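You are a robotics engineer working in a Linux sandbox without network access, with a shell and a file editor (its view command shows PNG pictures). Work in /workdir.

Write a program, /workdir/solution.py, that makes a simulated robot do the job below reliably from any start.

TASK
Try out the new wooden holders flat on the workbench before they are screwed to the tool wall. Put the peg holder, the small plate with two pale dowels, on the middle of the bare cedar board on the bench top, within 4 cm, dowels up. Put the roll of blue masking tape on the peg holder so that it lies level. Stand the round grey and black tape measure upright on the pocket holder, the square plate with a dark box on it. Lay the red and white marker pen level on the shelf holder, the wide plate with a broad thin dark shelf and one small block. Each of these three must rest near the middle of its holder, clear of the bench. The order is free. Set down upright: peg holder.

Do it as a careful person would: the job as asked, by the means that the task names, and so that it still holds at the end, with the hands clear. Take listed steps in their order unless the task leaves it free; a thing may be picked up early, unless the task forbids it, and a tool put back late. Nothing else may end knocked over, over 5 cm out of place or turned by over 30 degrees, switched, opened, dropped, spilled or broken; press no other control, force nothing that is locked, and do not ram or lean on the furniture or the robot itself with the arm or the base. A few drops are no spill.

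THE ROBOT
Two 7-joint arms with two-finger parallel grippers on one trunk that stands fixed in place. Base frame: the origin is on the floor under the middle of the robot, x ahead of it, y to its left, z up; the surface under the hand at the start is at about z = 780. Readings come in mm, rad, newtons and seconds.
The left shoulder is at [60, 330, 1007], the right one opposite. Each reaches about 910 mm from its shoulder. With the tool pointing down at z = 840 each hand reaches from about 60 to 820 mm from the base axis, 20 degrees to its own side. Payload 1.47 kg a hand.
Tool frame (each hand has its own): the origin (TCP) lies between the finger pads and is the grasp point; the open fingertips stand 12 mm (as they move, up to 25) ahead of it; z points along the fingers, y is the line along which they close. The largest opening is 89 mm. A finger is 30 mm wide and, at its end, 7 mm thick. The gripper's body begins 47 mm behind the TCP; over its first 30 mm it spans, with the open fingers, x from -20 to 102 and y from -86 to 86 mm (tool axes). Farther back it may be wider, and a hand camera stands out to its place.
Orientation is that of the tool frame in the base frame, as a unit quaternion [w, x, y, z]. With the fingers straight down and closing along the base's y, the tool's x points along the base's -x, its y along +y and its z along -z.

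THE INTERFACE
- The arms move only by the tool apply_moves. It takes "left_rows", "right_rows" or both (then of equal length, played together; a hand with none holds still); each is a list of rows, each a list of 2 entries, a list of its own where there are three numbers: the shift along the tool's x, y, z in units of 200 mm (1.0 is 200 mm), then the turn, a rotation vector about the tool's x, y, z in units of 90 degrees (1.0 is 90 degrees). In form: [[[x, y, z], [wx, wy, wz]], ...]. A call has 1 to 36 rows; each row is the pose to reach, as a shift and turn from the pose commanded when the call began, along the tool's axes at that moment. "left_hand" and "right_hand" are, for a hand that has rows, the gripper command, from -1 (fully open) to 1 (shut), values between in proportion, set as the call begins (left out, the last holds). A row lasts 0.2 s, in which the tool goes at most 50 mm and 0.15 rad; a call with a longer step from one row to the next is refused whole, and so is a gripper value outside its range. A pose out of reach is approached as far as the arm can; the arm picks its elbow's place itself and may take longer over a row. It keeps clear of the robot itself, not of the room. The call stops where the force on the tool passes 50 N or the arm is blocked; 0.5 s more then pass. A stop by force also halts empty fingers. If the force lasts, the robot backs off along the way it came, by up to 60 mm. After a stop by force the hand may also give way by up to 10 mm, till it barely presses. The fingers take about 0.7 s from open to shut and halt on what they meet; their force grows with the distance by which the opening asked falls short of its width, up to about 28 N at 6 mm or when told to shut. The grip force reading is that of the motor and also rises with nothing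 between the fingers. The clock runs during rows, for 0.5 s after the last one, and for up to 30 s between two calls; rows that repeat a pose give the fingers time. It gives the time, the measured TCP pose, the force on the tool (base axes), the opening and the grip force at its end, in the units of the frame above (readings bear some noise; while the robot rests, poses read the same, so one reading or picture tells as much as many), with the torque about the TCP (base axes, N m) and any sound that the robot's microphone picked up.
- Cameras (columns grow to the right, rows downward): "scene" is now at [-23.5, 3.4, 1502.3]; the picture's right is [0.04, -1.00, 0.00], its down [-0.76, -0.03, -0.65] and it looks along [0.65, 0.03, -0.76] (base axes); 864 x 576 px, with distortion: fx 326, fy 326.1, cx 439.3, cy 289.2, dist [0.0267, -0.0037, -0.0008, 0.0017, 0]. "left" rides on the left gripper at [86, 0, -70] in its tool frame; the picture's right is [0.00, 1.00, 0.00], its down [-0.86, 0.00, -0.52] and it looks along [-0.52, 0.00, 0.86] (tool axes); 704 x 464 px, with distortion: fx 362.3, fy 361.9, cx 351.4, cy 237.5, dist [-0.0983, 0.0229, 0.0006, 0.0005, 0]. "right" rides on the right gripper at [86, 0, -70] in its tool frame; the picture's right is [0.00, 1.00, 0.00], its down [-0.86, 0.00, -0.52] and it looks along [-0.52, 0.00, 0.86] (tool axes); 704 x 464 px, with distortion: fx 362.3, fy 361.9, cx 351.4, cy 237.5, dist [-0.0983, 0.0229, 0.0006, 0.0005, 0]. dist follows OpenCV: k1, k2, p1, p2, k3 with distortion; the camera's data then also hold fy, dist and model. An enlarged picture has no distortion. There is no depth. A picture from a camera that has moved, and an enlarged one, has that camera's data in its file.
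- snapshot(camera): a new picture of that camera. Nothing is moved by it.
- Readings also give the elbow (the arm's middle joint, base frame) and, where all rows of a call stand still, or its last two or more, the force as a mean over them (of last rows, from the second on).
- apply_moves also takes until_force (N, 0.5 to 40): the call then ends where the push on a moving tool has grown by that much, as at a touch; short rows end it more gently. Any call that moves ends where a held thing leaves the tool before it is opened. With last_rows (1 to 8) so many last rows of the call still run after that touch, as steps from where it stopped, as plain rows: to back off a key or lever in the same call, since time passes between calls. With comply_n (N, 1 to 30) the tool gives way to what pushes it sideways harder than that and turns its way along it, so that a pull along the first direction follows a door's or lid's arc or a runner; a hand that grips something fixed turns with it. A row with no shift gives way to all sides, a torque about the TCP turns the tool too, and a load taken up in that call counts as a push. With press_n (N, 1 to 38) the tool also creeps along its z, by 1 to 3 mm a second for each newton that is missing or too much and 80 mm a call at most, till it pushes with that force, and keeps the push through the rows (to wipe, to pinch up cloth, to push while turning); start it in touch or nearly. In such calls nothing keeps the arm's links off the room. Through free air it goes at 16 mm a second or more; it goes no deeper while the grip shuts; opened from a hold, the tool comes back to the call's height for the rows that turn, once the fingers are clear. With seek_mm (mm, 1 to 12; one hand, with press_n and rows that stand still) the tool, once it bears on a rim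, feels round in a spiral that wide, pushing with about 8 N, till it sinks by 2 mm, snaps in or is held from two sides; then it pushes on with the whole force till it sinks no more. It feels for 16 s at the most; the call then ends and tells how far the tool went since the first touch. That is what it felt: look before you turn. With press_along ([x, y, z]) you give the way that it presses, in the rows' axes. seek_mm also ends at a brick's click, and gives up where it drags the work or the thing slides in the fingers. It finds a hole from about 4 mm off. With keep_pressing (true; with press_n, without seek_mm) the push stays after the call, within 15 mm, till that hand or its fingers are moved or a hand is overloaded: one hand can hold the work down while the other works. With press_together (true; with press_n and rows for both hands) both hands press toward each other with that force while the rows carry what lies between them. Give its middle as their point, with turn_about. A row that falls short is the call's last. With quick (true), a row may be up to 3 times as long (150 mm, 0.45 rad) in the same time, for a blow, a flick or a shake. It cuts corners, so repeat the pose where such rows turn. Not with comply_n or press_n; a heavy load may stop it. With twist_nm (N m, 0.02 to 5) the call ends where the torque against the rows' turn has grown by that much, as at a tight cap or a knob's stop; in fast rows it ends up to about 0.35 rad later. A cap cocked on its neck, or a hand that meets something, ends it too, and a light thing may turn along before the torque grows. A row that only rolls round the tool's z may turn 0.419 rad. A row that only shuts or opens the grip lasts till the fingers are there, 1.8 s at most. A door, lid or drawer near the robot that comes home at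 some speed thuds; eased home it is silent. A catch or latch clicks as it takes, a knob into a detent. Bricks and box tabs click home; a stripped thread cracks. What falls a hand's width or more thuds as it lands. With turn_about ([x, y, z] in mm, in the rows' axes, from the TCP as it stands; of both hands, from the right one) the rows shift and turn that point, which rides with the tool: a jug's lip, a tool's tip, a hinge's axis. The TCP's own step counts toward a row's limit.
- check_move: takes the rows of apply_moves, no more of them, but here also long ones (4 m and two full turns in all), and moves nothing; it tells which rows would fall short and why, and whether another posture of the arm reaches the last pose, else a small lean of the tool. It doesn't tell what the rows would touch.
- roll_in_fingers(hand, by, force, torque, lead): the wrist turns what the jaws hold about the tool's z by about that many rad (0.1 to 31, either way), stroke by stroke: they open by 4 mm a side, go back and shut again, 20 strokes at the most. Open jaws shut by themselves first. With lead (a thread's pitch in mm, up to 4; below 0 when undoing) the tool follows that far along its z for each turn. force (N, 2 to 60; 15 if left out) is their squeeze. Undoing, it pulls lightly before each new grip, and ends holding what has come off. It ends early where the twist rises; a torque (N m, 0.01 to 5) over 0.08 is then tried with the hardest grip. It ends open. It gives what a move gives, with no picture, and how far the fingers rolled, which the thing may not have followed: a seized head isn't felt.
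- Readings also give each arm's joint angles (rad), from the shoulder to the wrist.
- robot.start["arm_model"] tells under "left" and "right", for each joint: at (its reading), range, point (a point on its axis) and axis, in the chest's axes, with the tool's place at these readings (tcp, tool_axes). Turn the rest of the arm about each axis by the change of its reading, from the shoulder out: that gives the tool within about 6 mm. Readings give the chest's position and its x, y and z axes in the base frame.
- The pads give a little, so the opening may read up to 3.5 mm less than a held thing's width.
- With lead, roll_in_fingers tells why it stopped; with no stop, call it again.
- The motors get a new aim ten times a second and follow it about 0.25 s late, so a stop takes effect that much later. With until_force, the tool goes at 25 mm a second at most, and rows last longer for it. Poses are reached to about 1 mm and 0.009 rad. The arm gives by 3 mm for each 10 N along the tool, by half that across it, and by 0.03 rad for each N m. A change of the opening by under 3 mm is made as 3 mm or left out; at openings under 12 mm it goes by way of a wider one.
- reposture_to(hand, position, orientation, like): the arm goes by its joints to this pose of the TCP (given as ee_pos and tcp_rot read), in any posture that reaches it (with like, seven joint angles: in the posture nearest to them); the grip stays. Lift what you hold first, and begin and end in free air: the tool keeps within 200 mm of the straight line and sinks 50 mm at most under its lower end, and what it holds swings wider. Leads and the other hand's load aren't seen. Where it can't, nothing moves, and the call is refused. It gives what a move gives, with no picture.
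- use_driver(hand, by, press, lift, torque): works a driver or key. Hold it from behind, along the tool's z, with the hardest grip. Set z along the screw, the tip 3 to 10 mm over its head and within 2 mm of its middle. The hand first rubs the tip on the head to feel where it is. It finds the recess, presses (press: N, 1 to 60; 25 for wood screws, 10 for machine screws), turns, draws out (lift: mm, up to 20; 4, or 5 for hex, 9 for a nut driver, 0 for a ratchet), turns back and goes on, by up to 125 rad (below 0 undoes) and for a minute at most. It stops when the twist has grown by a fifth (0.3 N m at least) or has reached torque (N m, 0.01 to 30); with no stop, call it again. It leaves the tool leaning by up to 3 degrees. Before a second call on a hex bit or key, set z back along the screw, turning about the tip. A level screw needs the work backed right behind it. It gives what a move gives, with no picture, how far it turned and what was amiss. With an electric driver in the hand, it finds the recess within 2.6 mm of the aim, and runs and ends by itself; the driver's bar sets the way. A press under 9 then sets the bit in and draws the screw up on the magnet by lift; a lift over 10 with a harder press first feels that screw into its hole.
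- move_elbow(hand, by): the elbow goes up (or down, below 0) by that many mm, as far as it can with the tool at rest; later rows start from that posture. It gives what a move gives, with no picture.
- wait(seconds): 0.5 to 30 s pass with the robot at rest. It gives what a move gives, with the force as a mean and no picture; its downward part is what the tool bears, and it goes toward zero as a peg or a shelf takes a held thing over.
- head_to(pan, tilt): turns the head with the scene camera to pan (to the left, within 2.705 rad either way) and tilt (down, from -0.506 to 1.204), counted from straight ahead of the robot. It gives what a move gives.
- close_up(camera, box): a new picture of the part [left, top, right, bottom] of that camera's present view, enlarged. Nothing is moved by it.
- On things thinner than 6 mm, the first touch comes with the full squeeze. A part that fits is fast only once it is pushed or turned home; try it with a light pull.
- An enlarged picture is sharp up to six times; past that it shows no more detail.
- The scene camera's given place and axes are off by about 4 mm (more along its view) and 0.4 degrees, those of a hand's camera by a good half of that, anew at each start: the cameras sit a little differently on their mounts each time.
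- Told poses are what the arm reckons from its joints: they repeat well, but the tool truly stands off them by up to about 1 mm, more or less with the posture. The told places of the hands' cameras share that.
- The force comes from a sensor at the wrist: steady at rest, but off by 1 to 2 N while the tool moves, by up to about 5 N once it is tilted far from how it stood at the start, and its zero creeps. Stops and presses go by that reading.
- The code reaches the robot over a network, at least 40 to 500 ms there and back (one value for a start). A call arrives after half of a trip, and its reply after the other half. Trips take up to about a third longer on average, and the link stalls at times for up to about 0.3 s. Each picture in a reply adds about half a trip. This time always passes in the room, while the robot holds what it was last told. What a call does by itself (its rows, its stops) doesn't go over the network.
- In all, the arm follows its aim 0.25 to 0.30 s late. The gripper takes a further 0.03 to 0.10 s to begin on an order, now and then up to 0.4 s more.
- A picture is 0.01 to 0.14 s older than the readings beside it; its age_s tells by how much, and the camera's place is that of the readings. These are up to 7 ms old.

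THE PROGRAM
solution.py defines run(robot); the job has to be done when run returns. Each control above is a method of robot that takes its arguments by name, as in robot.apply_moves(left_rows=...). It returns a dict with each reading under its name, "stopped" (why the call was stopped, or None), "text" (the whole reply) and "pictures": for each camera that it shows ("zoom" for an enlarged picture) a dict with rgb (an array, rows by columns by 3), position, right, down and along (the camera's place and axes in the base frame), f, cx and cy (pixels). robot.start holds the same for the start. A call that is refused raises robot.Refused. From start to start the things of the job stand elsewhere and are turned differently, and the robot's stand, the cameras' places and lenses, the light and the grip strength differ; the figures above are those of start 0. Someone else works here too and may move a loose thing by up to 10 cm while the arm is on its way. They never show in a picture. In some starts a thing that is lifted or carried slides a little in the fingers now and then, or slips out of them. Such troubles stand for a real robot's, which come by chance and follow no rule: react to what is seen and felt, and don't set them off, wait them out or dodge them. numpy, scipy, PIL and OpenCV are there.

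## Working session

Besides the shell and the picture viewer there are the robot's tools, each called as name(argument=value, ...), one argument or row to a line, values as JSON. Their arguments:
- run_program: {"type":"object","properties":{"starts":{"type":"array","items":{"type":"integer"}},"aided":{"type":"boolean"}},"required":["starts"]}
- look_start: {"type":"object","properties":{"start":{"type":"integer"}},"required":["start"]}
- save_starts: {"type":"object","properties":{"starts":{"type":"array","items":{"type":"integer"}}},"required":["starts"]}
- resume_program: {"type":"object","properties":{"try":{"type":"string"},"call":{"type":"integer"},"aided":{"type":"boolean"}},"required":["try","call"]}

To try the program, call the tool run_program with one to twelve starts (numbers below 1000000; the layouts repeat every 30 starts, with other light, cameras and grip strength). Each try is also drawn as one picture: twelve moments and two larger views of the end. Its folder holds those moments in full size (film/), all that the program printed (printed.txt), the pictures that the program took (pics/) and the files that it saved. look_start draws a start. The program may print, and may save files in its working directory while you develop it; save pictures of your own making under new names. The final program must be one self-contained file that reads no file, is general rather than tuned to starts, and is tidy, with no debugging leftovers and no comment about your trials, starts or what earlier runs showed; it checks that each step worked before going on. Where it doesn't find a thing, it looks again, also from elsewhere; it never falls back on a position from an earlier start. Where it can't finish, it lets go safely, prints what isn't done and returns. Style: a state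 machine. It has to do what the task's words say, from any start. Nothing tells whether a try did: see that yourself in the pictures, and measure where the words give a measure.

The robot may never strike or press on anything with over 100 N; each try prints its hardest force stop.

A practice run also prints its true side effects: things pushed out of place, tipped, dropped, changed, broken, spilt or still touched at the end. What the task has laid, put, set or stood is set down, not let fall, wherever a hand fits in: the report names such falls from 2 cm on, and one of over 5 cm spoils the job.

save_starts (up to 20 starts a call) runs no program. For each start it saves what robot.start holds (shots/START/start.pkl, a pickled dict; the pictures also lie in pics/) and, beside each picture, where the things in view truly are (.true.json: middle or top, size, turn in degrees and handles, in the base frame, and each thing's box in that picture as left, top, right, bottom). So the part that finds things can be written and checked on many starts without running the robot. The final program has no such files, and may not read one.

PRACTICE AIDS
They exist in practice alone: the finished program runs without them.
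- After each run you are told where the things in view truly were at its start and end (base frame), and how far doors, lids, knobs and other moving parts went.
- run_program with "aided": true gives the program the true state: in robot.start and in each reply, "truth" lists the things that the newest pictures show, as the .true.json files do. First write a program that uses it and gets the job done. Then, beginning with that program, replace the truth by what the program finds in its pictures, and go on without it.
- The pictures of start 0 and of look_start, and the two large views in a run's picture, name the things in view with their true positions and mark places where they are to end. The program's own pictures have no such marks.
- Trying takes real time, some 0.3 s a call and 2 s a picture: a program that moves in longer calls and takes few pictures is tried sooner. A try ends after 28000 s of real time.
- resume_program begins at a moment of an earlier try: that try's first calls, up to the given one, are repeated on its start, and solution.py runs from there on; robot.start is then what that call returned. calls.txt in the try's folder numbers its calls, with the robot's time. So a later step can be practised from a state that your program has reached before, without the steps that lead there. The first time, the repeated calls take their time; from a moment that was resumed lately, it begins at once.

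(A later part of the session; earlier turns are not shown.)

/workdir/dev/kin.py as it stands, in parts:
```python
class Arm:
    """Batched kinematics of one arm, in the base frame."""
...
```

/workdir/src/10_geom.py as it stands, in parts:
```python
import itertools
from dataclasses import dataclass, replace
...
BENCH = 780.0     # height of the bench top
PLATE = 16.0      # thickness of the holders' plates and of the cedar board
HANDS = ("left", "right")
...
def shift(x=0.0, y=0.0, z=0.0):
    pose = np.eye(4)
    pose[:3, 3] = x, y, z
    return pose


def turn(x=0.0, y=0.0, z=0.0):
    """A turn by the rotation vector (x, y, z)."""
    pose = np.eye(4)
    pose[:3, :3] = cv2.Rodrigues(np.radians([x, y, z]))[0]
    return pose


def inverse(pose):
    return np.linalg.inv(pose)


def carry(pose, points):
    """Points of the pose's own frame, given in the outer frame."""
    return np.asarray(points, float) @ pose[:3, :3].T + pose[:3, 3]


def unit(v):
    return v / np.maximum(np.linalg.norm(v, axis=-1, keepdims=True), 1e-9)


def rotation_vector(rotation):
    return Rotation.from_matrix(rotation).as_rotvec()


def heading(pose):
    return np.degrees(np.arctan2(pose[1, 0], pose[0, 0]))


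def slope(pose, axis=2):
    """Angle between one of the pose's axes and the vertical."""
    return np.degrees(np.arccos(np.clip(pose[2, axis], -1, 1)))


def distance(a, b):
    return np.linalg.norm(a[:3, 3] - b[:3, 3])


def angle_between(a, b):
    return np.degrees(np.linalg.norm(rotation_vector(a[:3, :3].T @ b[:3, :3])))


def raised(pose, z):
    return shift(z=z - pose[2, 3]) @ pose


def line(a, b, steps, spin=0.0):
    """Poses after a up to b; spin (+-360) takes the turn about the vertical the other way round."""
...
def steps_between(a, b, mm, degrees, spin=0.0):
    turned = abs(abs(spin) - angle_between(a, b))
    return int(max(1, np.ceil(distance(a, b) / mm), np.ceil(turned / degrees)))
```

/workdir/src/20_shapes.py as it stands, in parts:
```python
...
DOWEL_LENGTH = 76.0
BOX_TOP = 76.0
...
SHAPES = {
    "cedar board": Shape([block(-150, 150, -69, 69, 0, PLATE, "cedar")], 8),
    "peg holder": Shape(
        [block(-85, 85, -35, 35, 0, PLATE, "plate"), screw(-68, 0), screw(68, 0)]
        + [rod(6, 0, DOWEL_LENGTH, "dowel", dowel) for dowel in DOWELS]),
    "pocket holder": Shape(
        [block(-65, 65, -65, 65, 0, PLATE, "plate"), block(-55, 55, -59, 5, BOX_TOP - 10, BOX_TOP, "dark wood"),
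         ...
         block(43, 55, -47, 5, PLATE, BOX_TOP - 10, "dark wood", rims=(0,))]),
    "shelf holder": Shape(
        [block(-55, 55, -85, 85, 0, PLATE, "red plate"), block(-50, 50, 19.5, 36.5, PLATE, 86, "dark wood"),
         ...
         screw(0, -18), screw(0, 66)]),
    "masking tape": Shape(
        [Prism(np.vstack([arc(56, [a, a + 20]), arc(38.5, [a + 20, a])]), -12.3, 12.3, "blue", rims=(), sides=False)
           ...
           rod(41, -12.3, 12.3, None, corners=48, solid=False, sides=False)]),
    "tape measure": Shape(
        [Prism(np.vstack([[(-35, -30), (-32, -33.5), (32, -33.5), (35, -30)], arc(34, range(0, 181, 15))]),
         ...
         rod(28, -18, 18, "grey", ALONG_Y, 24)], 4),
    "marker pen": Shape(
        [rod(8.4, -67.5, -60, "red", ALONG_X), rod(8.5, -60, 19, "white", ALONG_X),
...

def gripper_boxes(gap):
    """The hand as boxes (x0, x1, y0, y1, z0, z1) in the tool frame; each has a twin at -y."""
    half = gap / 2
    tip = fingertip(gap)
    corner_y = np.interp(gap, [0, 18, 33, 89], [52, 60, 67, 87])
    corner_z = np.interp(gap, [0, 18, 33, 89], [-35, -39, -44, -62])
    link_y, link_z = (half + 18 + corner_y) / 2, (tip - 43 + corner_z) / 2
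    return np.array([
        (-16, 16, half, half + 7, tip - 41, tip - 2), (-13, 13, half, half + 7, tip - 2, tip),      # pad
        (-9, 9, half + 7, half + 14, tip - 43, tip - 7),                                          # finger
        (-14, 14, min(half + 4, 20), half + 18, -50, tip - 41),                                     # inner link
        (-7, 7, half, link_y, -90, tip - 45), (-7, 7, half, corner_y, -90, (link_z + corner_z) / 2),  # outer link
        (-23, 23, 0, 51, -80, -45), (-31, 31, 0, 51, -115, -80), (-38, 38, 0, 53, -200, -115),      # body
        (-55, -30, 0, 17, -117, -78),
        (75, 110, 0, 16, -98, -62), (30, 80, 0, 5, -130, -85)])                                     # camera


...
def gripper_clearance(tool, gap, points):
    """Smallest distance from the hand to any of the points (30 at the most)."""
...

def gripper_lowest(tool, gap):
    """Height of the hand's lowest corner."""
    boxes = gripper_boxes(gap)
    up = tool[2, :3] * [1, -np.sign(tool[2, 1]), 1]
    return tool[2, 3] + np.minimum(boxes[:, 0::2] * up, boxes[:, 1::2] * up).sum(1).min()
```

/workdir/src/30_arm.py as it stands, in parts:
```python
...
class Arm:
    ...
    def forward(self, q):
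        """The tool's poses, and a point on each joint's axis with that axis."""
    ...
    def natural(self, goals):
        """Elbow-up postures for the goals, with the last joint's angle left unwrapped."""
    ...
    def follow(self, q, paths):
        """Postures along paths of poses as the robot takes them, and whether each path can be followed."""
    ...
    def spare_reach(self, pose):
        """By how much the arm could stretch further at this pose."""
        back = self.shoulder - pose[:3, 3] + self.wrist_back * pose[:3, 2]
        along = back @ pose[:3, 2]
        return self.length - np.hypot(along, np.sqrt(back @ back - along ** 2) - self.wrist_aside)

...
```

```bash
cd /workdir/src; cat > 40_plan.py <<'E'


# ---------------------------------------------------------------------------
# Planning: where to take a thing, where to set it down, and the way between
# ---------------------------------------------------------------------------

HOLDER_OF = {"marker pen": "shelf holder", "tape measure": "pocket holder",
             "peg holder": "cedar board", "masking tape": "peg holder"}
FINGERS_DOWN = turn(x=180)
HOVER = 110.0          # how far back the hand stands to look at its work
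TRANSIT = 965.0        # lowest point of an empty hand that changes its posture
RING_ENTRY = 42.0      # the roll comes down this far from the peg holder's middle, round a dowel and its screw
RING_REST = 32.0       # and is then slid in to here, where its bore meets that screw


class Bench:
    """What is known of the things on the bench."""

    def __init__(self):
        self.poses = {}
        self.clutter = np.zeros((0, 3))

    def points(self, name):
        return carry(self.poses[name], SHAPES[name].points)

    def obstacles(self, without):
        return np.vstack([self.clutter] + [self.points(name) for name in self.poses if name != without])


class HeightMap:
    """Height of the highest obstacle near each place on the bench."""
    CELL, CORNER, SIZE = 5.0, np.array([0.0, -900.0]), np.array([240, 360])

    def __init__(self, points, spread):
        grid = np.full(self.SIZE, BENCH, np.float32)
        np.maximum.at(grid, self.cells(points), points[:, 2])
        width = 2 * round(spread / self.CELL) + 1
        self.grid = cv2.dilate(grid, cv2.getStructuringElement(cv2.MORPH_ELLIPSE, (width, width)))

    def cells(self, points):
        return tuple(np.clip((points[:, :2] - self.CORNER) / self.CELL, 0, self.SIZE - 1).astype(int).T)

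    def at(self, points):
        return self.grid[self.cells(points)]


@dataclass
class Grasp:
    tool: np.ndarray        # the tool's pose, in the thing's frame
    width: float            # of the thing between the pads
    opening: float          # of the fingers on the way in
    cost: float = 0.0
    skew: float = 0.0       # the closing fingers turn the thing by this much

    def held(self):
        """The thing's pose in the tool frame once the fingers are shut."""
        pivot = shift(*carry(self.tool, [0, 0, 20]))
        return inverse(self.tool) @ pivot @ turn(z=self.skew) @ inverse(pivot)


@dataclass
class Plan:
    hand: str
    place: np.ndarray       # the tool's pose at the set-down
    cost: float
    pick: np.ndarray        # the tool's pose where the carrying begins
    grasp: Grasp = None
    spin: float = 0.0
    height: float = 0.0     # of the tool while carrying
    entry: np.ndarray = None
    posture: np.ndarray = None


def marker_grasps(at_end):
    """Across the barrel. At its end the fingers stay outside the shelf holder's narrow slot."""
    grasps = []
    spots, leans = ((44,), (8, 16, 25, 35)) if at_end else ((-14, 15, 38), (0, 15, 30, 42, 52))
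    skews = (0,) if at_end else (0, -25, 25, -45, 45, -58, 58)
    for end, camera, spot, lean, roll, skew in itertools.product(
            (0, 180), (0, 180), spots, leans, (0, -9, 9), skews):
        if skew and (lean < 30 or spot < 0):
            continue
        opening = 34 + 0.6 * abs(skew)
        tool = turn(x=roll) @ turn(y=lean) @ turn(z=camera) @ FINGERS_DOWN
        under = max(-gripper_lowest(tool, gap, fingers_only=True) for gap in (18, opening))
        tool = shift(*(tool[:3, 2] * (under - 7.2) / tool[2, 2])) @ tool
        x, _, z = min(carry(tool, [[-16, 0, 25], [16, 0, 25]]), key=lambda corner: corner[0])
        first_contact = x - z * np.tan(np.radians(lean)) if z < 0 else x + z / np.tan(np.radians(max(lean, 1)))
        tool = turn(z=end) @ shift(spot) @ turn(z=skew) @ shift(-first_contact) @ tool
        cost = abs(roll) / 6 + abs(skew) / 12 + (0 if at_end else (spot + 14) / 40)
        grasps.append(Grasp(tool, 18, opening, cost, skew))
    return grasps


def tape_measure_grasps():
    """Across its two discs; or end to end and aslant, to stand it up from lying."""
    grasps = [Grasp(turn(y=lean) @ turn(z=camera) @ shift(z=8) @ FINGERS_DOWN, 35, 64, abs(lean) / 30)
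              for lean in (0, -15, 15, -30, 30, -50, 50, -70, 70) for camera in (0, 180)]
    grasps += [Grasp(shift(z=-10) @ turn(x=lean) @ turn(z=camera) @ shift(z=back) @ FINGERS_DOWN, 70, 89, 3 + back / 9)
               for lean in (-45, 45, -35, 35) for camera in (-90, 90) for back in (8, 14)]
    return grasps


def peg_holder_grasps():
    """By the upper half of one dowel."""
    return [Grasp(dowel @ shift(z=DOWEL_LENGTH - 14) @ turn(z=way + swing) @ turn(y=lean) @ FINGERS_DOWN,
                  12, 36, abs(swing) / 25)
            for dowel in DOWELS for way in (-90, 90) for swing in (0, -30, 30, -60, 60, 90)
            for lean in (-8, 8, -30, 30)]


def masking_tape_grasps():
    """By its wall, leaning along it so that the knuckles pass beside the dowel."""
    return [Grasp(turn(z=way) @ shift(0, 47, -2) @ turn(y=lean) @ turn(z=camera) @ shift(z=25) @ FINGERS_DOWN, 18, 40)
            for way in range(0, 360, 30) for lean in (-26, -18, 18, 26) for camera in (0, 180)]


def level(name, held):
    """A turn that puts the held thing the way it should rest."""
    if name != "marker pen":
        return np.eye(4)
    fingers = inverse(held)[:3, 2]
    return turn(x=np.degrees(np.arctan2(-fingers[1], -fingers[2])))


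def holder_goals(name, held, holder):
    """Poses in which the thing may end on its holder, each with a cost."""
    if name == "marker pen":
        end = np.sign(inverse(held)[0, 3])
        goals = [(shift(0, 2.5, PLATE + 9) @ turn(z=way) @ shift(end * out), (out / 14) ** 2)
                 for way in (0, 180) for out in (6, 11, 16, 21, 26)]
    elif name == "tape measure":
        goals = [(shift(0, -14 - abs(swing) / 9, BOX_TOP + 33.5) @ turn(z=way + swing), abs(swing) / 15)
                 for way in (0, 180) for swing in (0, -20, 20, -50, 50, 90)]
    elif name == "peg holder":
        goals = [(shift(z=PLATE) @ turn(z=way + swing), (swing / 30) ** 2)
                 for way in (0, 180) for swing in (0, -20, 20, -50, 50, 90)]
    else:
        goals = [(shift(side * RING_ENTRY, 1, PLATE + 12.3) @ turn(z=way), 0)
                 for side in (-1, 1) for way in range(0, 360, 15)]
    return [(holder @ pose @ level(name, held), cost) for pose, cost in goals]


def hover(pose):
    return pose @ shift(z=-HOVER)


class Planner:
    """Plans the moving of one thing, with all the others as obstacles."""
    MOST_LEAN = 60.0
    LEAST_CLEARANCE = 2.5
    BATCH, BATCHES = 40, 8

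    def __init__(self, arms, bench, name):
        self.arms, self.bench, self.name = arms, bench, name
        self.obstacles = bench.obstacles(name)
        self.tree = cKDTree(self.obstacles)
        self.heights = HeightMap(self.obstacles, 25)
        self.known_costs = {}

    def pose_cost(self, hand, tool, gap, thing):
        """Cost of a tool pose at the thing's pose, from its lean, reach and room; infinite if it can't be."""
        spare = self.arms[hand].spare_reach(tool)
        lean = 180 - slope(tool)
        if spare < 6 or lean > self.MOST_LEAN:
            return np.inf
        key = (np.round(tool * [50, 50, 50, 1]).astype(int).tobytes(), gap)
        if key not in self.known_costs:
            self.known_costs[key] = self.room_cost(tool, gap, carry(thing, SHAPES[self.name].points)[:, 2].min())
        return self.known_costs[key] + (lean / 35) ** 2 + (max(0, 50 - spare) / 25) ** 2

    def room_cost(self, tool, gap, floor):
        if gripper_lowest(tool, gap) < floor - 0.5:
            return np.inf
        near = self.obstacles[self.tree.query_ball_point(carry(tool, [0, 0, -60]), 220)]
        near = near[near[:, 2] > floor + 1.5]
        room = gripper_clearance(tool, gap, near)
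        if room >= self.LEAST_CLEARANCE:
            room = min(room, *(gripper_clearance(pose, gap, near) for pose in
                               (tool @ shift(z=-20), tool @ shift(z=-45), shift(z=20) @ tool, shift(z=45) @ tool)))
        room = min(room, gripper_lowest(tool @ shift(z=-0), gap, camera_only=True) - floor - 5)
        return np.inf if room < self.LEAST_CLEARANCE else (max(0, 18 - room) / 7) ** 2

    def free_goals(self, held, spots):
        return [(shift(*spot) @ turn(z=way) @ self.resting() @ level(self.name, held), cost)
                for spot, cost in spots for way in range(0, 360, 30)]

    def resting(self):
        return shift(z=-SHAPES[self.name].points[:, 2].min())

    def free_spots(self):
        """Bare places, on the bench or the board, within easy reach of the hand nearest to the thing's holder."""
        holder = self.bench.poses[HOLDER_OF[self.name]][:3, 3]
        shoulder = min((arm.shoulder for arm in self.arms.values()), key=lambda at: np.linalg.norm(at - holder))
        front = min(pose[0, 3] for pose in self.bench.poses.values())
        spots = [(x, y, BENCH) for x in np.arange(front + 40, 760, 25) for y in range(-250, 400, 25)]
        spots += [tuple(carry(self.bench.poses["cedar board"], [x, 0, PLATE])) for x in (0, -50, 50)]
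        spots = np.array(spots)
        around = HeightMap(self.obstacles, SHAPES[self.name].radius + 15)
        reach = np.linalg.norm(spots[:, :2] - shoulder[:2], axis=1)
        costs = (np.maximum(0, reach - 540) / 60) ** 2 + np.abs(spots[:, 1] - shoulder[1] / 4) / 150
        costs[around.at(spots) > spots[:, 2] + 4] = np.inf
        chosen = []
        for index in np.argsort(costs):
            if costs[index] < 9 and all(np.linalg.norm(spots[index] - spot) > 70 for spot, _ in chosen):
                chosen.append((spots[index], costs[index]))
        return chosen[:3]

    def set_downs(self, hand, start, grasp, held, spots):
        """Plans that carry the held thing from the start pose to its holder, or to one of the spots if given."""
        holder = self.bench.poses[HOLDER_OF[self.name]]
        goals = holder_goals(self.name, held, holder) if spots is None else self.free_goals(held, spots)
        in_thing = inverse(held)
        plans = []
        for goal, cost in goals:
            place = goal @ in_thing
            cost += self.pose_cost(hand, place, grasp.width + 9, goal)
            if np.isfinite(cost):
                whole = place[:3, :3] @ start[:3, :3].T
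                yaw = np.degrees(np.arctan2(whole[1, 0] - whole[0, 1], whole[0, 0] + whole[1, 1]))
                plans += [Plan(hand, place, cost + abs(yaw + spin) / 120, start, grasp, spin)
                          for spin in (0.0, -360 * np.sign(yaw)) if abs(yaw + spin) < 290]
        return plans

    def transfer(self, grasps, spots=None, avoid=()):
        """The best way to pick the thing up and set it down, or None. Picks near those to avoid cost more."""
        thing = self.bench.poses[self.name]
        picks = []
        for hand, grasp in itertools.product(HANDS, grasps):
            pick = thing @ grasp.tool
            cost = grasp.cost + self.pose_cost(hand, pick, grasp.opening, thing)
            cost += sum(4 for other in avoid if distance(other, pick) < 25 and angle_between(other, pick) < 25)
            if np.isfinite(cost):
                picks.append((cost, hand, pick, grasp))
        plans = []
        for hand in HANDS:
            for cost, _, pick, grasp in sorted((p for p in picks if p[1] == hand), key=lambda p: p[0])[:40]:
                plans += [replace(plan, cost=plan.cost + cost)
                          for plan in self.set_downs(hand, pick, grasp, grasp.held(), spots)]
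        return self.first_feasible(plans)

    def onward(self, hand, tool, posture, grasp, held, spots=None):
        """The best way to set down what the hand holds, from where the hand is, or None."""
        return self.first_feasible(self.set_downs(hand, tool, grasp, held, spots), posture, held)

    def first_feasible(self, plans, posture=None, held=None):
        plans = sorted(plans, key=lambda plan: plan.cost)[:self.BATCH * self.BATCHES]
        for first in range(0, len(plans), self.BATCH):
            batch = plans[first:first + self.BATCH]
            good = [plan for hand in HANDS
                    for plan in self.feasible([p for p in batch if p.hand == hand], posture, held)]
            if good:
                return min(good, key=lambda plan: plan.cost)
        return None

    def feasible(self, plans, posture, held):
        """Those plans (of one hand) whose whole way the arm can follow."""
        if not plans:
            return []
        arm = self.arms[plans[0].hand]
        for plan in plans:
            plan.height = self.carrying_height(plan, plan.grasp.held() if held is None else held)
        good = np.ones(len(plans), bool)
        if posture is None:
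            starts = arm.natural(np.array([plan.pick for plan in plans]))
            for plan in plans:
                plan.entry = transit_pose(arm, hover(plan.pick))
            ways_in = [np.vstack([line(p.pick, hover(p.pick), 3), line(hover(p.pick), p.entry, 5)]) for p in plans]
            postures, good = arm.follow(starts, np.array(ways_in))
            for plan, q in zip(plans, postures[:, -1]):
                plan.posture = q
        else:
            starts = np.tile(posture, (len(plans), 1))
        ways = []
        for plan in plans:
            lifted, over = raised(plan.pick, plan.height), raised(plan.place, plan.height)
            ways.append(np.vstack([line(plan.pick, lifted, 3), line(lifted, over, 20, plan.spin),
                                   line(over, plan.place, 3), line(plan.place, hover(plan.place), 3)]))
        postures, followed = arm.follow(starts, np.array(ways))
        return [plan for plan, ok, start, way in zip(plans, good & followed, starts, postures)
                if ok and all(self.links_clear(arm, q) for q in (start, *way[2::5], way[-4]))]

    def links_clear(self, arm, q):
        links = arm.links(q)
        return (links[0, 2] > arm.shoulder[2] - 90 and abs(links[0, 1]) < 600 and links[:, 2].min() > BENCH + 75
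                and self.tree.query(links)[0].min() > 65)

    def carrying_height(self, plan, held):
        """The lowest height of the tool at which hand and load pass well over all that is on the way."""
        load = np.vstack([carry(held, SHAPES[self.name].points[::7]), gripper_points(plan.grasp.width)])
        way = line(raised(plan.pick, 0), raised(plan.place, 0), 20, plan.spin)
        swept = (load @ way[:, :3, :3].transpose(0, 2, 1) + way[:, None, :3, 3]).reshape(-1, 3)
        return max((self.heights.at(swept) - swept[:, 2]).max() + 22, plan.place[2, 3] + 25)


def transit_pose(arm, pose):
    """A pose above the given one, high over everything and well within reach."""
    pose = shift(z=max(0, TRANSIT - gripper_lowest(pose, 89))) @ pose
    inward = unit((arm.shoulder - pose[:3, 3]) * [1, 1, 0])
    for _ in range(30):
        if arm.spare_reach(pose) < 60:
            pose = shift(*(10 * inward)) @ pose
    return pose
E
python3 - <<'E'
import re
s=open('20_shapes.py').read()
i=s.index('def gripper_lowest')
s=s[:i]+'''def gripper_lowest(tool, gap, parts=slice(None)):
    """Height of the lowest corner of the hand, or of some of its boxes."""
    boxes = gripper_boxes(gap)[parts]
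    up = tool[2, :3] * [1, -np.sign(tool[2, 1]), 1]
    return tool[2, 3] + np.minimum(boxes[:, 0::2] * up, boxes[:, 1::2] * up).sum(1).min()


@functools.lru_cache(maxsize=None)
def gripper_points(gap):
    """Points on the hand's forward faces, in the tool frame."""
    return np.array([(x, side * y, z1) for x0, x1, y0, y1, _, z1 in gripper_boxes(gap)
                     for x in np.linspace(x0, x1, 3) for y in np.linspace(y0, y1, 3) for side in (-1, 1)])
'''
s=s.replace('def gripper_boxes(gap):','FINGER_BOXES, BODY_BOXES = slice(0, 3), slice(3, None)\n\n\n@functools.lru_cache(maxsize=None)\ndef gripper_boxes(gap):')
open('20_shapes.py','w').write(s)
s=open('10_geom.py').read().replace('import itertools','import functools\nimport itertools');open('10_geom.py','w').write(s)
s=open('40_plan.py').read().replace('fingers_only=True','FINGER_BOXES').replace('gripper_lowest(tool @ shift(z=-0), gap, camera_only=True)','gripper_lowest(tool, gap, BODY_BOXES)');open('40_plan.py','w').write(s)
E
cat > ../dev/lib.py <<'E'
import glob,pickle,json,time,sys
for f in sorted(glob.glob('/workdir/src/[1-8]*.py')): exec(compile(open(f).read(),f,'exec'))
np.set_printoptions(precision=1,suppress=True,linewidth=200)
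NAME={'cedar offcut':'cedar board'}
def truth_poses(things):
    P={}
    for t in things:
        n=NAME.get(t['name'],t['name'])
        if n not in SHAPES: continue
        c=list(t['centre'])
        if n in('masking tape','tape measure','marker pen'): c[2]=sum(t['foot_top_z'])/2
        else: c[2]=t['foot_top_z'][0]
        P[n]=shift(*c)@turn(z=t['yaw'])
    return P
def start_truth(s):
    return sum((json.load(open(f'/workdir/shots/{s}/pics/000_{c}.true.json'))['things'] for c in('scene','left','right')),[])
E
cat > ../dev/tplan.py <<'E'
exec(open('/workdir/dev/lib.py').read())
print({n:(len(s.points),len(s.edges)) for n,s in SHAPES.items()})
G={'marker pen':marker_grasps(True),'tape measure':tape_measure_grasps(),'peg holder':peg_holder_grasps(),'masking tape':masking_tape_grasps()}
GA=marker_grasps(False)
for s in range(20):
    d=pickle.load(open(f'/workdir/shots/{s}/start.pkl','rb'))
    arms={h:Arm(d['arm_model'][h],np.array(d['chest position'])) for h in HANDS}
    b=Bench();b.poses=truth_poses(start_truth(s))
    def show(n,p,t):
        if p is None: print(s,n,'NONE',round(time.time()-t,1));return
        goal=p.place@p.grasp.held();rel=inverse(b.poses[HOLDER_OF[n]])@goal
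        print(s,n,p.hand,'cost %.1f lean %.0f/%.0f skew %d spin %d h %.0f spare %.0f'%(p.cost,180-slope(p.pick),180-slope(p.place),p.grasp.skew,p.spin,p.height,arms[p.hand].spare_reach(p.pick)),rel[:3,3],goal[:3,3],round(time.time()-t,1))
        b.poses[n]=goal
    for n in HOLDER_OF:
        t=time.time();pl=Planner(arms,b,n);p=pl.transfer(G[n])
        if p is None and n=='marker pen':
            p=pl.transfer(GA,pl.free_spots());show(n,p,t)
            b.poses[n]=shift(*b.poses[n][:3,3])@turn(z=heading(b.poses[n]))
            t=time.time();p=Planner(arms,b,n).transfer(G[n])
        show(n,p,t)
E
python3 ../dev/tplan.py
```

```text
{'cedar board': (1740, 228), 'peg holder': (1822, 708), 'pocket holder': (3570, 468), 'shelf holder': (3275, 458), 'masking tape': (1230, 482), 'tape measure': (1300, 392), 'marker pen': (558, 624)}
0 marker pen left cost 3.5 lean 8/8 skew 0 spin 0 h 916 spare 36 [21.   2.5 25. ] [698.1 389.1 805. ] 0.7
0 tape measure left cost 0.3 lean 0/0 skew 0 spin 0 h 922 spare 223 [  0.  -14.  109.5] [ 358.1 -223.5  889.5] 0.4
0 peg holder left cost 0.4 lean 0/0 skew 0 spin 0 h 898 spare 378 [ 0.  0. 16.] [590.  76. 796.] 0.5
0 masking tape left cost 1.6 lean 18/18 skew 0 spin 0 h 944 spare 437 [-42.    1.   28.3] [591.  118.  824.3] 0.6
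1 marker pen left cost 3.8 lean 8/8 skew 0 spin 0 h 916 spare 30 [-21.    2.5  25. ] [475.6 361.8 805. ] 0.6
1 tape measure right cost 0.5 lean 0/0 skew 0 spin 0 h 922 spare 318 [  0.  -14.  109.5] [ 411.6 -330.9  889.5] 0.3
1 peg holder left cost 0.0 lean 0/0 skew 0 spin 0 h 904 spare 369 [ 0.  0. 16.] [564.  -2. 796.] 0.6
1 masking tape left cost 1.6 lean 18/18 skew 0 spin 0 h 944 spare 247 [42.   1.  28.3] [560.8  39.9 824.3] 0.7
2 marker pen left cost 2.9 lean 8/8 skew 0 spin 0 h 916 spare 172 [-21.    2.5  25. ] [457. 460. 805.] 0.6
2 tape measure right cost 0.4 lean 0/0 skew 0 spin 0 h 922 spare 339 [  0.  -14.  109.5] [ 503.4 -352.1  889.5] 0.3
2 peg holder left cost 0.0 lean 0/0 skew 0 spin 0 h 904 spare 392 [ 0.  0. 16.] [570.  46. 796.] 0.6
2 masking tape left cost 1.5 lean 18/18 skew 0 spin 0 h 944 spare 328 [42.   1.  28.3] [570.3   4.  824.3] 0.6
3 marker pen left cost 2.8 lean 8/8 skew 0 spin 0 h 916 spare 73 [-21.    2.5  25. ] [650.5 311.1 805. ] 0.6
3 tape measure right cost 0.6 lean 0/0 skew 0 spin 0 h 922 spare 318 [  0.  -14.  109.5] [ 493.7 -262.2  889.5] 0.3
3 peg holder left cost 0.6 lean 0/0 skew 0 spin 0 h 904 spare 341 [ 0.  0. 16.] [559.  20. 796.] 0.7
3 masking tape left cost 1.6 lean 18/18 skew 0 spin 0 h 944 spare 428 [-42.    1.   28.3] [550.5  61.1 824.3] 0.7
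4 marker pen right cost 9.7 lean 42/42 skew -58 spin 0 h 854 spare 25 [-195.5 -321.6    8.6] [554.  125.  788.6] 1.4
4 marker pen left cost 2.6 lean 8/8 skew 0 spin 0 h 916 spare 123 [21.   2.5 25. ] [511.5 512.4 805. ] 0.7
4 tape measure left cost 0.6 lean 0/0 skew 0 spin 0 h 922 spare 162 [  0.  -14.  109.5] [ 363.2 -214.6  889.5] 0.4
4 peg holder left cost 0.7 lean 0/0 skew 0 spin 0 h 898 spare 415 [ 0.  0. 16.] [650. 286. 796.] 0.4
4 masking tape left cost 1.6 lean 18/18 skew 0 spin 0 h 944 spare 260 [-42.    1.   28.3] [608.2 290.7 824.3] 0.6
5 marker pen left cost 4.5 lean 17/15 skew 0 spin 0 h 920 spare 21 [ 73.7 276.8  24.6] [616.3 148.2 804.6] 1.6
5 marker pen left cost 3.1 lean 8/8 skew 0 spin 0 h 916 spare 204 [21.   2.5 25. ] [669.  422.5 805. ] 0.5
5 tape measure right cost 0.3 lean 0/0 skew 0 spin 0 h 922 spare 226 [ -0.  -14.  109.5] [ 495.4 -284.4  889.5] 0.3
5 peg holder left cost 0.5 lean 0/0 skew 0 spin 0 h 904 spare 320 [-0.  0. 16.] [625.  99. 796.] 0.6
5 masking tape left cost 1.6 lean 18/18 skew 0 spin 0 h 944 spare 252 [42.   1.  28.3] [616.7 140.2 824.3] 0.8
6 marker pen left cost 3.3 lean 8/8 skew 0 spin 0 h 916 spare 60 [-21.    2.5  25. ] [585.9 241.8 805. ] 0.7
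6 tape measure right cost 0.3 lean 0/0 skew 0 spin 0 h 922 spare 289 [ -0.  -14.  109.5] [ 574.8 -460.4  889.5] 0.3
6 peg holder left cost 0.6 lean 0/0 skew 0 spin 0 h 965 spare 303 [ 0. -0. 16.] [651.  34. 796.] 0.7
6 masking tape right cost 1.7 lean 18/18 skew 0 spin 0 h 944 spare 314 [42.   1.  28.3] [609.2  29.3 824.3] 0.6
7 marker pen right cost 7.6 lean 42/42 skew -25 spin 0 h 847 spare 28 [-196.9  -11.     8.6] [594.  250.  788.6] 2.1
7 marker pen left cost 2.9 lean 8/8 skew 0 spin 0 h 916 spare 139 [21.   2.5 25. ] [542.9 462.2 805. ] 0.8
7 tape measure right cost 0.6 lean 0/0 skew 0 spin 0 h 922 spare 318 [  0.  -14.  109.5] [ 498.3 -343.1  889.5] 0.3
7 peg holder right cost 0.0 lean 0/0 skew 0 spin 0 h 904 spare 94 [ 0. -0. 16.] [645. -15. 796.] 0.5
7 masking tape left cost 1.6 lean 18/18 skew 0 spin 0 h 944 spare 239 [42.   1.  28.3] [642.3 -56.9 824.3] 0.7
8 marker pen left cost 2.9 lean 8/8 skew 0 spin 0 h 916 spare 150 [-21.    2.5  25. ] [478.7 329.9 805. ] 0.6
8 tape measure right cost 0.5 lean 0/0 skew 0 spin 0 h 922 spare 337 [ -0.  -14.  109.5] [ 388.4 -363.9  889.5] 0.3
8 peg holder right cost 0.7 lean 0/0 skew 0 spin 0 h 904 spare 173 [ 0.  0. 16.] [ 607. -101.  796.] 0.5
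8 masking tape right cost 1.9 lean 18/18 skew 0 spin 0 h 944 spare 208 [-42.    1.   28.3] [ 608.2 -143.   824.3] 0.6
9 marker pen left cost 4.7 lean 12/8 skew 0 spin 0 h 920 spare 43 [21.   2.5 25. ] [614.5 322.4 805. ] 0.5
9 tape measure right cost 0.0 lean 0/0 skew 0 spin 0 h 922 spare 287 [  0.  -14.  109.5] [ 476.8 -303.9  889.5] 0.3
9 peg holder left cost 0.1 lean 0/0 skew 0 spin 0 h 904 spare 341 [ 0. -0. 16.] [597. -33. 796.] 0.7
9 masking tape left cost 1.6 lean 18/18 skew 0 spin 0 h 944 spare 368 [-42.    1.   28.3] [589.2   8.3 824.3] 0.7
10 marker pen left cost 3.7 lean 16/16 skew 0 spin 0 h 917 spare 52 [21.   2.5 25. ] [572.6 319.5 805. ] 0.6
10 tape measure right cost 0.3 lean 0/0 skew 0 spin 0 h 922 spare 365 [  0.  -14.  109.5] [ 369.4 -336.4  889.5] 0.3
10 peg holder left cost 0.2 lean 0/0 skew 0 spin 0 h 904 spare 391 [-0. -0. 16.] [565. -50. 796.] 0.6
10 masking tape right cost 1.5 lean 18/18 skew 0 spin 0 h 944 spare 198 [-42.    1.   28.3] [568.4 -91.9 824.3] 0.8
11 marker pen left cost 2.7 lean 8/8 skew 0 spin 0 h 916 spare 166 [-21.    2.5  25. ] [483.2 334.1 805. ] 0.7
11 tape measure right cost 0.3 lean 0/0 skew 0 spin 0 h 922 spare 378 [ -0.  -14.  109.5] [ 437.2 -370.3  889.5] 0.3
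11 peg holder left cost 0.1 lean 0/0 skew 0 spin 0 h 904 spare 400 [ 0.  0. 16.] [534. -82. 796.] 0.6
11 masking tape left cost 1.6 lean 18/18 skew 0 spin 0 h 944 spare 275 [42.   1.  28.3] [ 537.2 -123.9  824.3] 0.7
12 marker pen right cost 8.5 lean 35/35 skew 0 spin 0 h 918 spare 180 [26.   2.5 25. ] [678.  259.8 805. ] 0.2
12 tape measure right cost 0.2 lean 0/0 skew 0 spin 0 h 922 spare 302 [  0.  -14.  109.5] [ 335.6 -292.5  889.5] 0.3
12 peg holder left cost 0.1 lean 0/0 skew 0 spin 0 h 904 spare 326 [ 0.  0. 16.] [579. -20. 796.] 0.6
12 masking tape left cost 1.5 lean 26/26 skew 0 spin 0 h 943 spare 356 [-42.    1.   28.3] [580.   22.  824.3] 0.9
13 marker pen right cost 3.2 lean 30/30 skew 0 spin 0 h 848 spare 30 [-178.3  -29.5    8.6] [612.  225.  788.6] 2.2
13 marker pen left cost 3.2 lean 8/8 skew 0 spin 0 h 916 spare 83 [21.   2.5 25. ] [516.8 403.  805. ] 0.7
13 tape measure right cost 0.2 lean 0/0 skew 0 spin 0 h 922 spare 275 [  0.  -14.  109.5] [ 445.  -286.3  889.5] 0.4
13 peg holder right cost 0.5 lean 0/0 skew 0 spin 0 h 904 spare 121 [ 0.  0. 16.] [640. -25. 796.] 0.5
13 masking tape left cost 1.6 lean 18/18 skew 0 spin 0 h 944 spare 263 [42.   1.  28.3] [641.  -67.  824.3] 0.6
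14 marker pen left cost 6.0 lean 12/8 skew 0 spin 0 h 920 spare 24 [21.   2.5 25. ] [483.9 363.  805. ] 0.5
14 tape measure right cost 0.6 lean 0/0 skew 0 spin 0 h 922 spare 301 [  0.  -14.  109.5] [ 423.8 -260.9  889.5] 0.3
14 peg holder left cost 0.7 lean 0/0 skew 0 spin 0 h 911 spare 417 [ 0.  0. 16.] [635.  48. 796.] 0.6
14 masking tape left cost 1.6 lean 18/18 skew 0 spin 0 h 944 spare 320 [42.   1.  28.3] [647.5   7.9 824.3] 0.6
15 marker pen right cost 8.8 lean 25/25 skew 0 spin 0 h 918 spare 76 [-26.    2.5  25. ] [502.1 373.1 805. ] 0.4
15 tape measure right cost 0.5 lean 0/0 skew 0 spin 0 h 922 spare 404 [  0.  -14.  109.5] [ 408.6 -424.5  889.5] 0.3
15 peg holder left cost 0.5 lean 0/0 skew 0 spin 0 h 904 spare 349 [ 0.  0. 16.] [617. -70. 796.] 0.5
15 masking tape right cost 1.6 lean 18/18 skew 0 spin 0 h 944 spare 232 [-42.    1.   28.3] [ 616.  -112.   824.3] 0.6
16 marker pen left cost 3.3 lean 8/8 skew 0 spin 0 h 916 spare 50 [21.   2.5 25. ] [393.4 470.3 805. ] 0.6
16 tape measure right cost 0.6 lean 0/0 skew 0 spin 0 h 922 spare 311 [ -0.  -14.  109.5] [ 395.2 -315.8  889.5] 0.3
16 peg holder left cost 0.0 lean 0/0 skew 0 spin 0 h 904 spare 387 [ 0.  0. 16.] [556.  30. 796.] 0.6
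16 masking tape left cost 1.6 lean 18/18 skew 0 spin 0 h 944 spare 338 [42.   1.  28.3] [557.  -12.  824.3] 0.8
17 marker pen left cost 2.6 lean 8/8 skew 0 spin 0 h 916 spare 105 [-21.    2.5  25. ] [326.4 422.1 805. ] 0.7
17 tape measure right cost 0.3 lean 0/0 skew 0 spin 0 h 922 spare 371 [ -0.  -14.  109.5] [ 422.  -357.1  889.5] 0.3
17 peg holder left cost 0.0 lean 0/0 skew 0 spin 0 h 904 spare 425 [ 0.  0. 16.] [497. -60. 796.] 0.6
17 masking tape left cost 1.5 lean 18/18 skew 0 spin 0 h 944 spare 390 [-42.    1.   28.3] [496.5 -18.  824.3] 0.7
18 marker pen left cost 4.1 lean 8/8 skew 0 spin 0 h 916 spare 88 [-21.    2.5  25. ] [596.4 364.4 805. ] 0.7
18 tape measure right cost 0.1 lean 0/0 skew 0 spin 0 h 922 spare 397 [ -0.  -14.  109.5] [ 435.1 -266.3  889.5] 0.3
18 peg holder left cost 0.3 lean 0/0 skew 0 spin 0 h 904 spare 403 [ 0.  0. 16.] [540.  28. 796.] 0.6
18 masking tape right cost 1.6 lean 18/18 skew 0 spin 0 h 944 spare 188 [-42.    1.   28.3] [539.  -14.  824.3] 0.7
19 marker pen left cost 4.1 lean 16/16 skew 0 spin 0 h 917 spare 38 [-21.    2.5  25. ] [503.9 422.9 805. ] 0.6
19 tape measure right cost 0.0 lean 0/0 skew 0 spin 0 h 922 spare 380 [  0.  -14.  109.5] [ 398.6 -307.6  889.5] 0.3
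19 peg holder left cost 0.2 lean 0/0 skew 0 spin 0 h 904 spare 359 [ 0.  0. 16.] [590. -15. 796.] 0.6
19 masking tape left cost 1.8 lean 18/18 skew 0 spin 0 h 944 spare 156 [42.   1.  28.3] [589.   27.  824.3] 0.9
```

```bash
cd /workdir/src; df -h /workdir | tail -1; cat > 60_robot.py <<'E'


# ---------------------------------------------------------------------------
# The robot's controls
# ---------------------------------------------------------------------------

class Body:
    """Moves the arms in poses of the base frame and keeps the newest readings."""
    MOST_ROWS = 36

    def __init__(self, robot):
        self.robot = robot
        self.readings = dict(robot.start)
        chest = np.array(robot.start["chest position"])
        self.arms = {hand: Arm(robot.start["arm_model"][hand], chest) for hand in HANDS}

    def call(self, control, **arguments):
        reply = getattr(self.robot, control)(**arguments)
        self.readings.update(reply)
        return reply

    def tool(self, hand):
        w, x, y, z = self.readings[hand + "_tcp_rot"]
        pose = shift(*self.readings[hand + "_ee_pos"])
        pose[:3, :3] = Rotation.from_quat([x, y, z, w]).as_matrix()
        return pose

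    def posture(self, hand):
        return np.array(self.readings[hand + "_joint angles"])

    def gap(self, hand):
        return self.readings[hand + "_finger_gap"]

    def rows(self, hand, poses):
        relative = inverse(self.tool(hand)) @ poses
        turns = rotation_vector(relative[:, :3, :3]) / (np.pi / 2)
        return [[(pose[:3, 3] / 200).tolist(), vector.tolist()] for pose, vector in zip(relative, turns)]

    def glide(self, hand, goal, mm=30.0, spin=0.0, force=None):
        """Goes straight to the goal at mm a row. Returns why the robot stopped short, or None."""
        start = self.tool(hand)
        poses = line(start, goal, steps_between(start, goal, mm, 6.0, spin), spin)
        guard = {} if force is None else {"until_force": force}
        for first in range(0, len(poses), 26):
            rows = self.rows(hand, poses[first:first + 26])
            stopped = self.call("apply_moves", **{hand + "_rows": rows}, **guard)["stopped"]
            if stopped:
                return stopped
        return None

    def set_gap(self, hand, gap):
        still = [[[0, 0, 0], [0, 0, 0]]] * 3
        return self.call("apply_moves", **{hand + "_rows": still, hand + "_hand": 1 - 2 * gap / 89})["stopped"]

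    def reposture(self, hand, posture):
        pose = self.arms[hand].forward(posture[None])[0][0]
        x, y, z, w = Rotation.from_matrix(pose[:3, :3]).as_quat().tolist()
        return self.call("reposture_to", hand=hand, position=pose[:3, 3].tolist(), orientation=[w, x, y, z],
                         like=posture.tolist())["stopped"]

    def rise(self, hand):
        tool = self.tool(hand)
        if gripper_lowest(tool, 89) < TRANSIT - 10:
            self.glide(hand, transit_pose(self.arms[hand], tool), 40)

    def park(self, hand):
        if np.abs(self.posture(hand) - Arm.PARKED[0]).max() > 0.2:
            self.rise(hand)
            self.reposture(hand, Arm.PARKED[0])
E
cat > ../dev/spy.py <<'E'

import pickle as _pickle
class Spy:
    """dev only: logs every call"""
    def __init__(s,robot):
        s._r=robot; s.start=robot.start; s.Refused=robot.Refused; s.log=[]; s.tag=''; s.last={}; s.n=0
        s.log.append(('start','',{},s.strip(robot.start)))
    def strip(s,rep):
        d={k:v for k,v in rep.items() if k!='pictures'}
        d['pictures']={c:{k:v for k,v in p.items() if k!='rgb'} for c,p in rep.get('pictures',{}).items()}
        return d
    def __getattr__(s,name):
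        def f(**a):
            try: rep=getattr(s._r,name)(**a)
            except s.Refused as e:
                print('   REFUSED',name,e); raise
            s.n+=1
            s.log.append((name,s.tag,a,s.strip(rep)))
            if rep.get('stopped'): print('   [%d] stopped:'%s.n,name,rep['stopped'])
            for l in rep['text'].split('\n'):
                if not any(l.startswith(k) for k in('clock','left_','right_','chest','head pan','taken','left joints allow','right joints allow')) and 'times; it has' not in l and l!=rep.get('stopped'): print('   [%d] text:'%s.n,l[:200])
            for t in rep.get('truth',[]):
                if t['name'] in('peg holder','cedar offcut','masking tape','tape measure','pocket holder','marker pen','shelf holder'):
                    o=s.last.get(t['name'])
                    if o and t['name']!=s.tag.split(':')[0] and (np.linalg.norm(np.subtract(o['centre'],t['centre']))>2.5 or abs(o['tilt']-t['tilt'])>3):
                        print('   [%d] MOVED'%s.n,s.tag,t['name'],o['centre'],o['yaw'],'->',t['centre'],t['yaw'],t['tilt'])
                    s.last[t['name']]=t
            return rep
        return f
    def save(s): _pickle.dump(s.log,open('log.pkl','wb'))
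E
cat > ../dev/aided1.py <<'E'

np.set_printoptions(precision=1,suppress=True,linewidth=200)
def truth_poses(things):
    P={}
    for t in things:
        n={'cedar offcut':'cedar board'}.get(t['name'],t['name'])
        if n not in SHAPES: continue
        c=list(t['centre'])
        if n in('masking tape','tape measure','marker pen'): c[2]=sum(t['foot_top_z'])/2
        else: c[2]=t['foot_top_z'][0]
        P[n]=shift(*c)@turn(z=t['yaw'])
    return P
def run(robot):
    robot=Spy(robot)
    try: job(robot)
    finally: robot.save()
def job(robot):
    body=Body(robot); bench=Bench()
    G={'marker pen':marker_grasps(True),'tape measure':tape_measure_grasps(),'peg holder':peg_holder_grasps(),'masking tape':masking_tape_grasps()}
    def look(cam):
        rep=body.call('snapshot',camera=cam); bench.poses.update(truth_poses(rep['truth']))
    def tr(n,h,what):
        t=robot.last.get(n)
        print('  [%d]'%robot.n,what,'t=%.0f'%body.readings['clock'],'tcp',body.tool(h)[:3,3],'gap',body.gap(h),body.readings[h+'_finger_force'],'F',body.readings[h+'_ft_force'],t and (carry(inverse(body.tool(h)),t['centre']),t['centre'],t['yaw'],t['tilt'],t['foot_top_z']))
    def survey():
        robot.tag='survey'
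        for h in HANDS: body.park(h)
        look('scene')
        p=body.readings['pictures']['scene']; w=min(p['f']*0.72,430)
        body.call('close_up',camera='scene',box=[int(p['cx']-w),int(p['cy']-w*2/3),int(p['cx']+w),int(p['cy']+w*2/3)])
    body.call('head_to',pan=0,tilt=0.9)
    def transfer(n):
        for attempt in range(3):
            pl=Planner(body.arms,bench,n); spots=None; p=pl.transfer(G[n])
            if n=='marker pen' and (p is None or p.cost>5.5):
                spots=pl.free_spots(); p=pl.transfer(marker_grasps(False),spots)
            if p is None: print('no plan',n); return False
            h=p.hand; robot.tag='go'
            print(n,h,'cost',p.cost,'staging' if spots else '','skew',p.grasp.skew,'lean',180-slope(p.pick))
            body.rise(h); body.reposture(h,p.posture); body.set_gap(h,p.grasp.opening)
            was=bench.poses[n]
            look(h); tr(n,h,'entry')
            body.glide(h,hover(p.pick)); look(h); tr(n,h,'hover')
            if distance(was,bench.poses[n])>4: print('moved before hover'); body.rise(h); survey(); continue
            body.glide(h,p.pick@shift(z=-40)); look(h); tr(n,h,'near')
            if distance(was,bench.poses[n])>4: print('moved before near'); body.glide(h,hover(p.pick)); survey(); continue
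            body.glide(h,p.pick,4,force=6); tr(n,h,'pick'); print('   err',(inverse(p.pick)@body.tool(h))[:3,3],angle_between(p.pick,body.tool(h)))
            robot.tag=n+':hold'
            body.set_gap(h,0); tr(n,h,'shut')
            s=body.glide(h,raised(p.pick,p.height),15); look(h); tr(n,h,'lifted')
            if not s:
                was=bench.poses[HOLDER_OF[n]]
                s=body.glide(h,raised(p.place,p.height),25,p.spin); look(h); tr(n,h,'over')
            if s or body.gap(h)<5:
                print('LOST'); body.call('wait',seconds=1); look(h); tr(n,h,'lost'); survey(); print(robot.last[n]); continue
            held=inverse(body.tool(h))@bench.poses[n]
            if n=='marker pen': held=held@turn(x=0)
            if distance(was,bench.poses[HOLDER_OF[n]])>3:
                print('holder moved')
                p=Planner(body.arms,bench,n).onward(h,body.tool(h),body.posture(h),p.grasp,p.grasp.held(),spots)
                body.glide(h,raised(body.tool(h),p.height)); body.glide(h,raised(p.place,p.height),25,p.spin); look(h)
            want=p.place@p.grasp.held(); now=bench.poses[n][:3,3]
            fix=(want[:3,3]-now)-(p.place[:3,3]-body.tool(h)[:3,3]); print('   fix',fix)
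            place=shift(*fix)@p.place
            s=body.glide(h,shift(z=12)@place,5,force=6); look(h); tr(n,h,'low')
            if n=='masking tape' and not s:
                body.glide(h,shift(z=4)@place,3,force=6)
                d=unit((bench.poses['peg holder'][:3,3]-want[:3,3])*[1,1,0])*(RING_ENTRY-RING_REST)
                place=shift(*d)@place; body.glide(h,shift(z=4)@place,2,force=6); tr(n,h,'slid')
            if not s: s=body.glide(h,shift(z=-8)@place,1.2,force=3.5)
            tr(n,h,'down'); print('   dz',body.tool(h)[2,3]-place[2,3])
            body.set_gap(h,p.grasp.width+9); tr(n,h,'open')
            body.glide(h,body.tool(h)@shift(z=-40),10); body.glide(h,body.tool(h)@shift(z=-70),30); look(h); tr(n,h,'back')
            print('  REL',(inverse(bench.poses[HOLDER_OF[n]])@bench.poses[n])[:3,3],robot.last[n]['tilt'])
            survey()
            if not spots: return True
    survey()
    for n in HOLDER_OF: transfer(n)
    for n in HOLDER_OF: print('FINAL',n,(inverse(bench.poses[HOLDER_OF[n]])@bench.poses[n])[:3,3],robot.last[n]['tilt'])
E
cat 10_geom.py 20_shapes.py 30_arm.py 40_plan.py 60_robot.py ../dev/spy.py ../dev/aided1.py > ../solution.py
```

```text
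/dev/vda        252G  1.6G   80G   2% /
```

run_program(
  starts=[0],
  aided=true,
)

```text
start 0: the program ran to its end; ended at 151 s after 101 calls; force stops 0; side effects: none; picture: runs/004_start0/film.png
truly, at the start (base frame, mm): peg holder middle [405.0, 325.0, 826.0], turned -44.0 degrees; cedar offcut middle [590.0, 76.0, 788.0], turned -90.0 degrees; masking tape middle [368.0, 114.0, 792.0], turned -21.0 degrees; tape measure middle [375.0, -55.0, 813.0], turned -126.0 degrees; pocket holder middle [372.0, -225.0, 818.0], turned -96.0 degrees; marker pen middle [757.0, -29.0, 789.0], turned -25.0 degrees; shelf holder middle [698.0, 368.0, 823.0], turned 83.0 degrees; wood screw middle [454.0, 278.0, 809.0], turned -7.0 degrees; wood screw middle [356.0, 372.0, 809.0], turned -44.0 degrees; wood screw middle [633.0, 376.0, 809.0], turned 83.0 degrees; clamp screw middle [653.0, -201.0, 793.0], turned to -0.0 degrees (shut 0.0, open 360.0)
truly, at the end (base frame, mm): peg holder middle [590.0, 76.0, 842.0], turned -89.0 degrees; cedar offcut middle [590.0, 76.0, 788.0], turned -90.0 degrees; masking tape middle [592.0, 44.0, 824.0], turned -31.0 degrees; tape measure middle [359.0, -224.0, 889.0], turned -96.0 degrees; pocket holder middle [372.0, -225.0, 818.0], turned -96.0 degrees; marker pen middle [699.0, 388.0, 805.0], turned -97.0 degrees; shelf holder middle [698.0, 368.0, 823.0], turned 83.0 degrees; pencil middle [450.0, -530.0, 784.0], turned -90.0 degrees
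truly, parts that move: clamp screw turns from 0 (shut) to 360 (open) degrees: -0 at the start, -0 to -0 on the way, -0 at the end; clamp pad slides from -18 (shut) to 120 (open) mm: -0 at the start, -0 to -0 on the way, -0 at the end; right bench drawer slides from 0 (shut) to 360 (open) mm: 0 at the start, 0 to 0 on the way, 0 at the end; left bench drawer slides from 0 (shut) to 360 (open) mm: 0 at the start, 0 to 0 on the way, 0 at the end
107 tcp [599.4 109.3 982.3] gap 21.1 0.1 F [-0.1, 0.1, 0.0] (array([  9.5, -33. , 140.4]), [590.0, 76.0, 842.0], -89.0, 0, [796.0, 888.0])
  REL [ 0.  0. 16.] 0
masking tape left cost 1.6039421601559702  skew 0.0 lean 18.0
  [78] entry t=117 tcp [309.4  91.8 981.9] gap 40.0 0.1 F [0.2, 0.1, 0.0] (array([-18.6,  46.8, 193.5]), [368.0, 114.0, 792.0], -21.0, 0, [780.0, 805.0])
  [80] hover t=119 tcp [308.6  92.3 918.4] gap 40.0 0.0 F [0.0, 0.1, 0.1] (array([  0.7,  47.7, 133. ]), [368.0, 114.0, 792.0], -21.0, 0, [780.0, 805.0])
  [82] near t=121 tcp [316.8 112.6 852.5] gap 40.0 0.1 F [0.2, 0.2, 0.5] (array([-0. , 47.4, 63.5]), [368.0, 114.0, 792.0], -21.0, 0, [780.0, 805.0])
  [83] pick t=124 tcp [321.8 123.1 814.3] gap 40.0 0.1 F [-0.1, 0.1, 0.1] (array([ 0.9, 46.4, 23.7]), [368.0, 114.0, 792.0], -21.0, 0, [780.0, 805.0])
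   err [-0.3  0.6 -0.1] 0.4726318124803188
  [84] shut t=126 tcp [321.7 123.1 814.6] gap 20.8 28.2 F [0.3, 0.4, 0.8] (array([-1.3, 45.4, 22.2]), [366.0, 112.0, 793.0], -23.0, 0, [780.0, 805.0])
  [86] lifted t=128 tcp [321.5 123.8 943.5] gap 20.8 28.0 F [-0.3, 0.0, -0.8] (array([-2. , 45.8, 22. ]), [366.0, 112.0, 922.0], -23.0, 0, [909.0, 935.0])
  [88] over t=131 tcp [546.9  50.9 944.9] gap 20.8 27.8 F [0.1, 0.2, -0.7] (array([-2.4, 45.4, 22.4]), [589.0, 33.0, 923.0], -31.0, 1, [910.0, 936.0])
   fix [2.8 1.9 0.1]
  [90] low t=136 tcp [548.8  51.8 858.1] gap 20.8 28.4 F [-0.3, 0.0, -0.9] (array([-2.1, 45.5, 22.6]), [591.0, 34.0, 836.0], -31.0, 0, [823.0, 849.0])
  [92] slid t=139 tcp [549.   61.9 850.2] gap 20.8 27.8 F [-0.1, 0.0, -1.0] (array([-1.4, 44.9, 22.8]), [591.0, 45.0, 828.0], -31.0, 0, [815.0, 841.0])
   [93] stopped: apply_moves stopped in row 7 (left hand): the force on the tool changed by as much as was asked; the commanded pose now lies on the row's line, as far along as the tool got
  [93] down t=141 tcp [549.5  61.2 846.6] gap 20.8 27.7 F [0.2, -0.2, 0.0] (array([-1.3, 45.5, 22.2]), [592.0, 44.0, 825.0], -31.0, 0, [812.0, 838.0])
   dz 0.40000000000009095
  [94] open t=143 tcp [549.5  61.2 846.6] gap 27.2 0.0 F [0.0, 0.0, 0.0] (array([-1.6, 45.5, 23.2]), [592.0, 44.0, 824.0], -31.0, 0, [812.0, 837.0])
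  [97] back t=146 tcp [533.8  32.5 950.2] gap 27.2 0.0 F [-0.3, -0.1, -0.2] (array([ -2.9,  45.5, 131.8]), [592.0, 44.0, 824.0], -31.0, 0, [812.0, 837.0])
  REL [32.   1.4 28.5] 0
FINAL marker pen [20.   1.4 25. ] 0
FINAL tape measure [  0.4 -13.  109.5] 1
FINAL peg holder [ 0.  0. 16.] 0
FINAL masking tape [32.   1.4 28.5] 0
```

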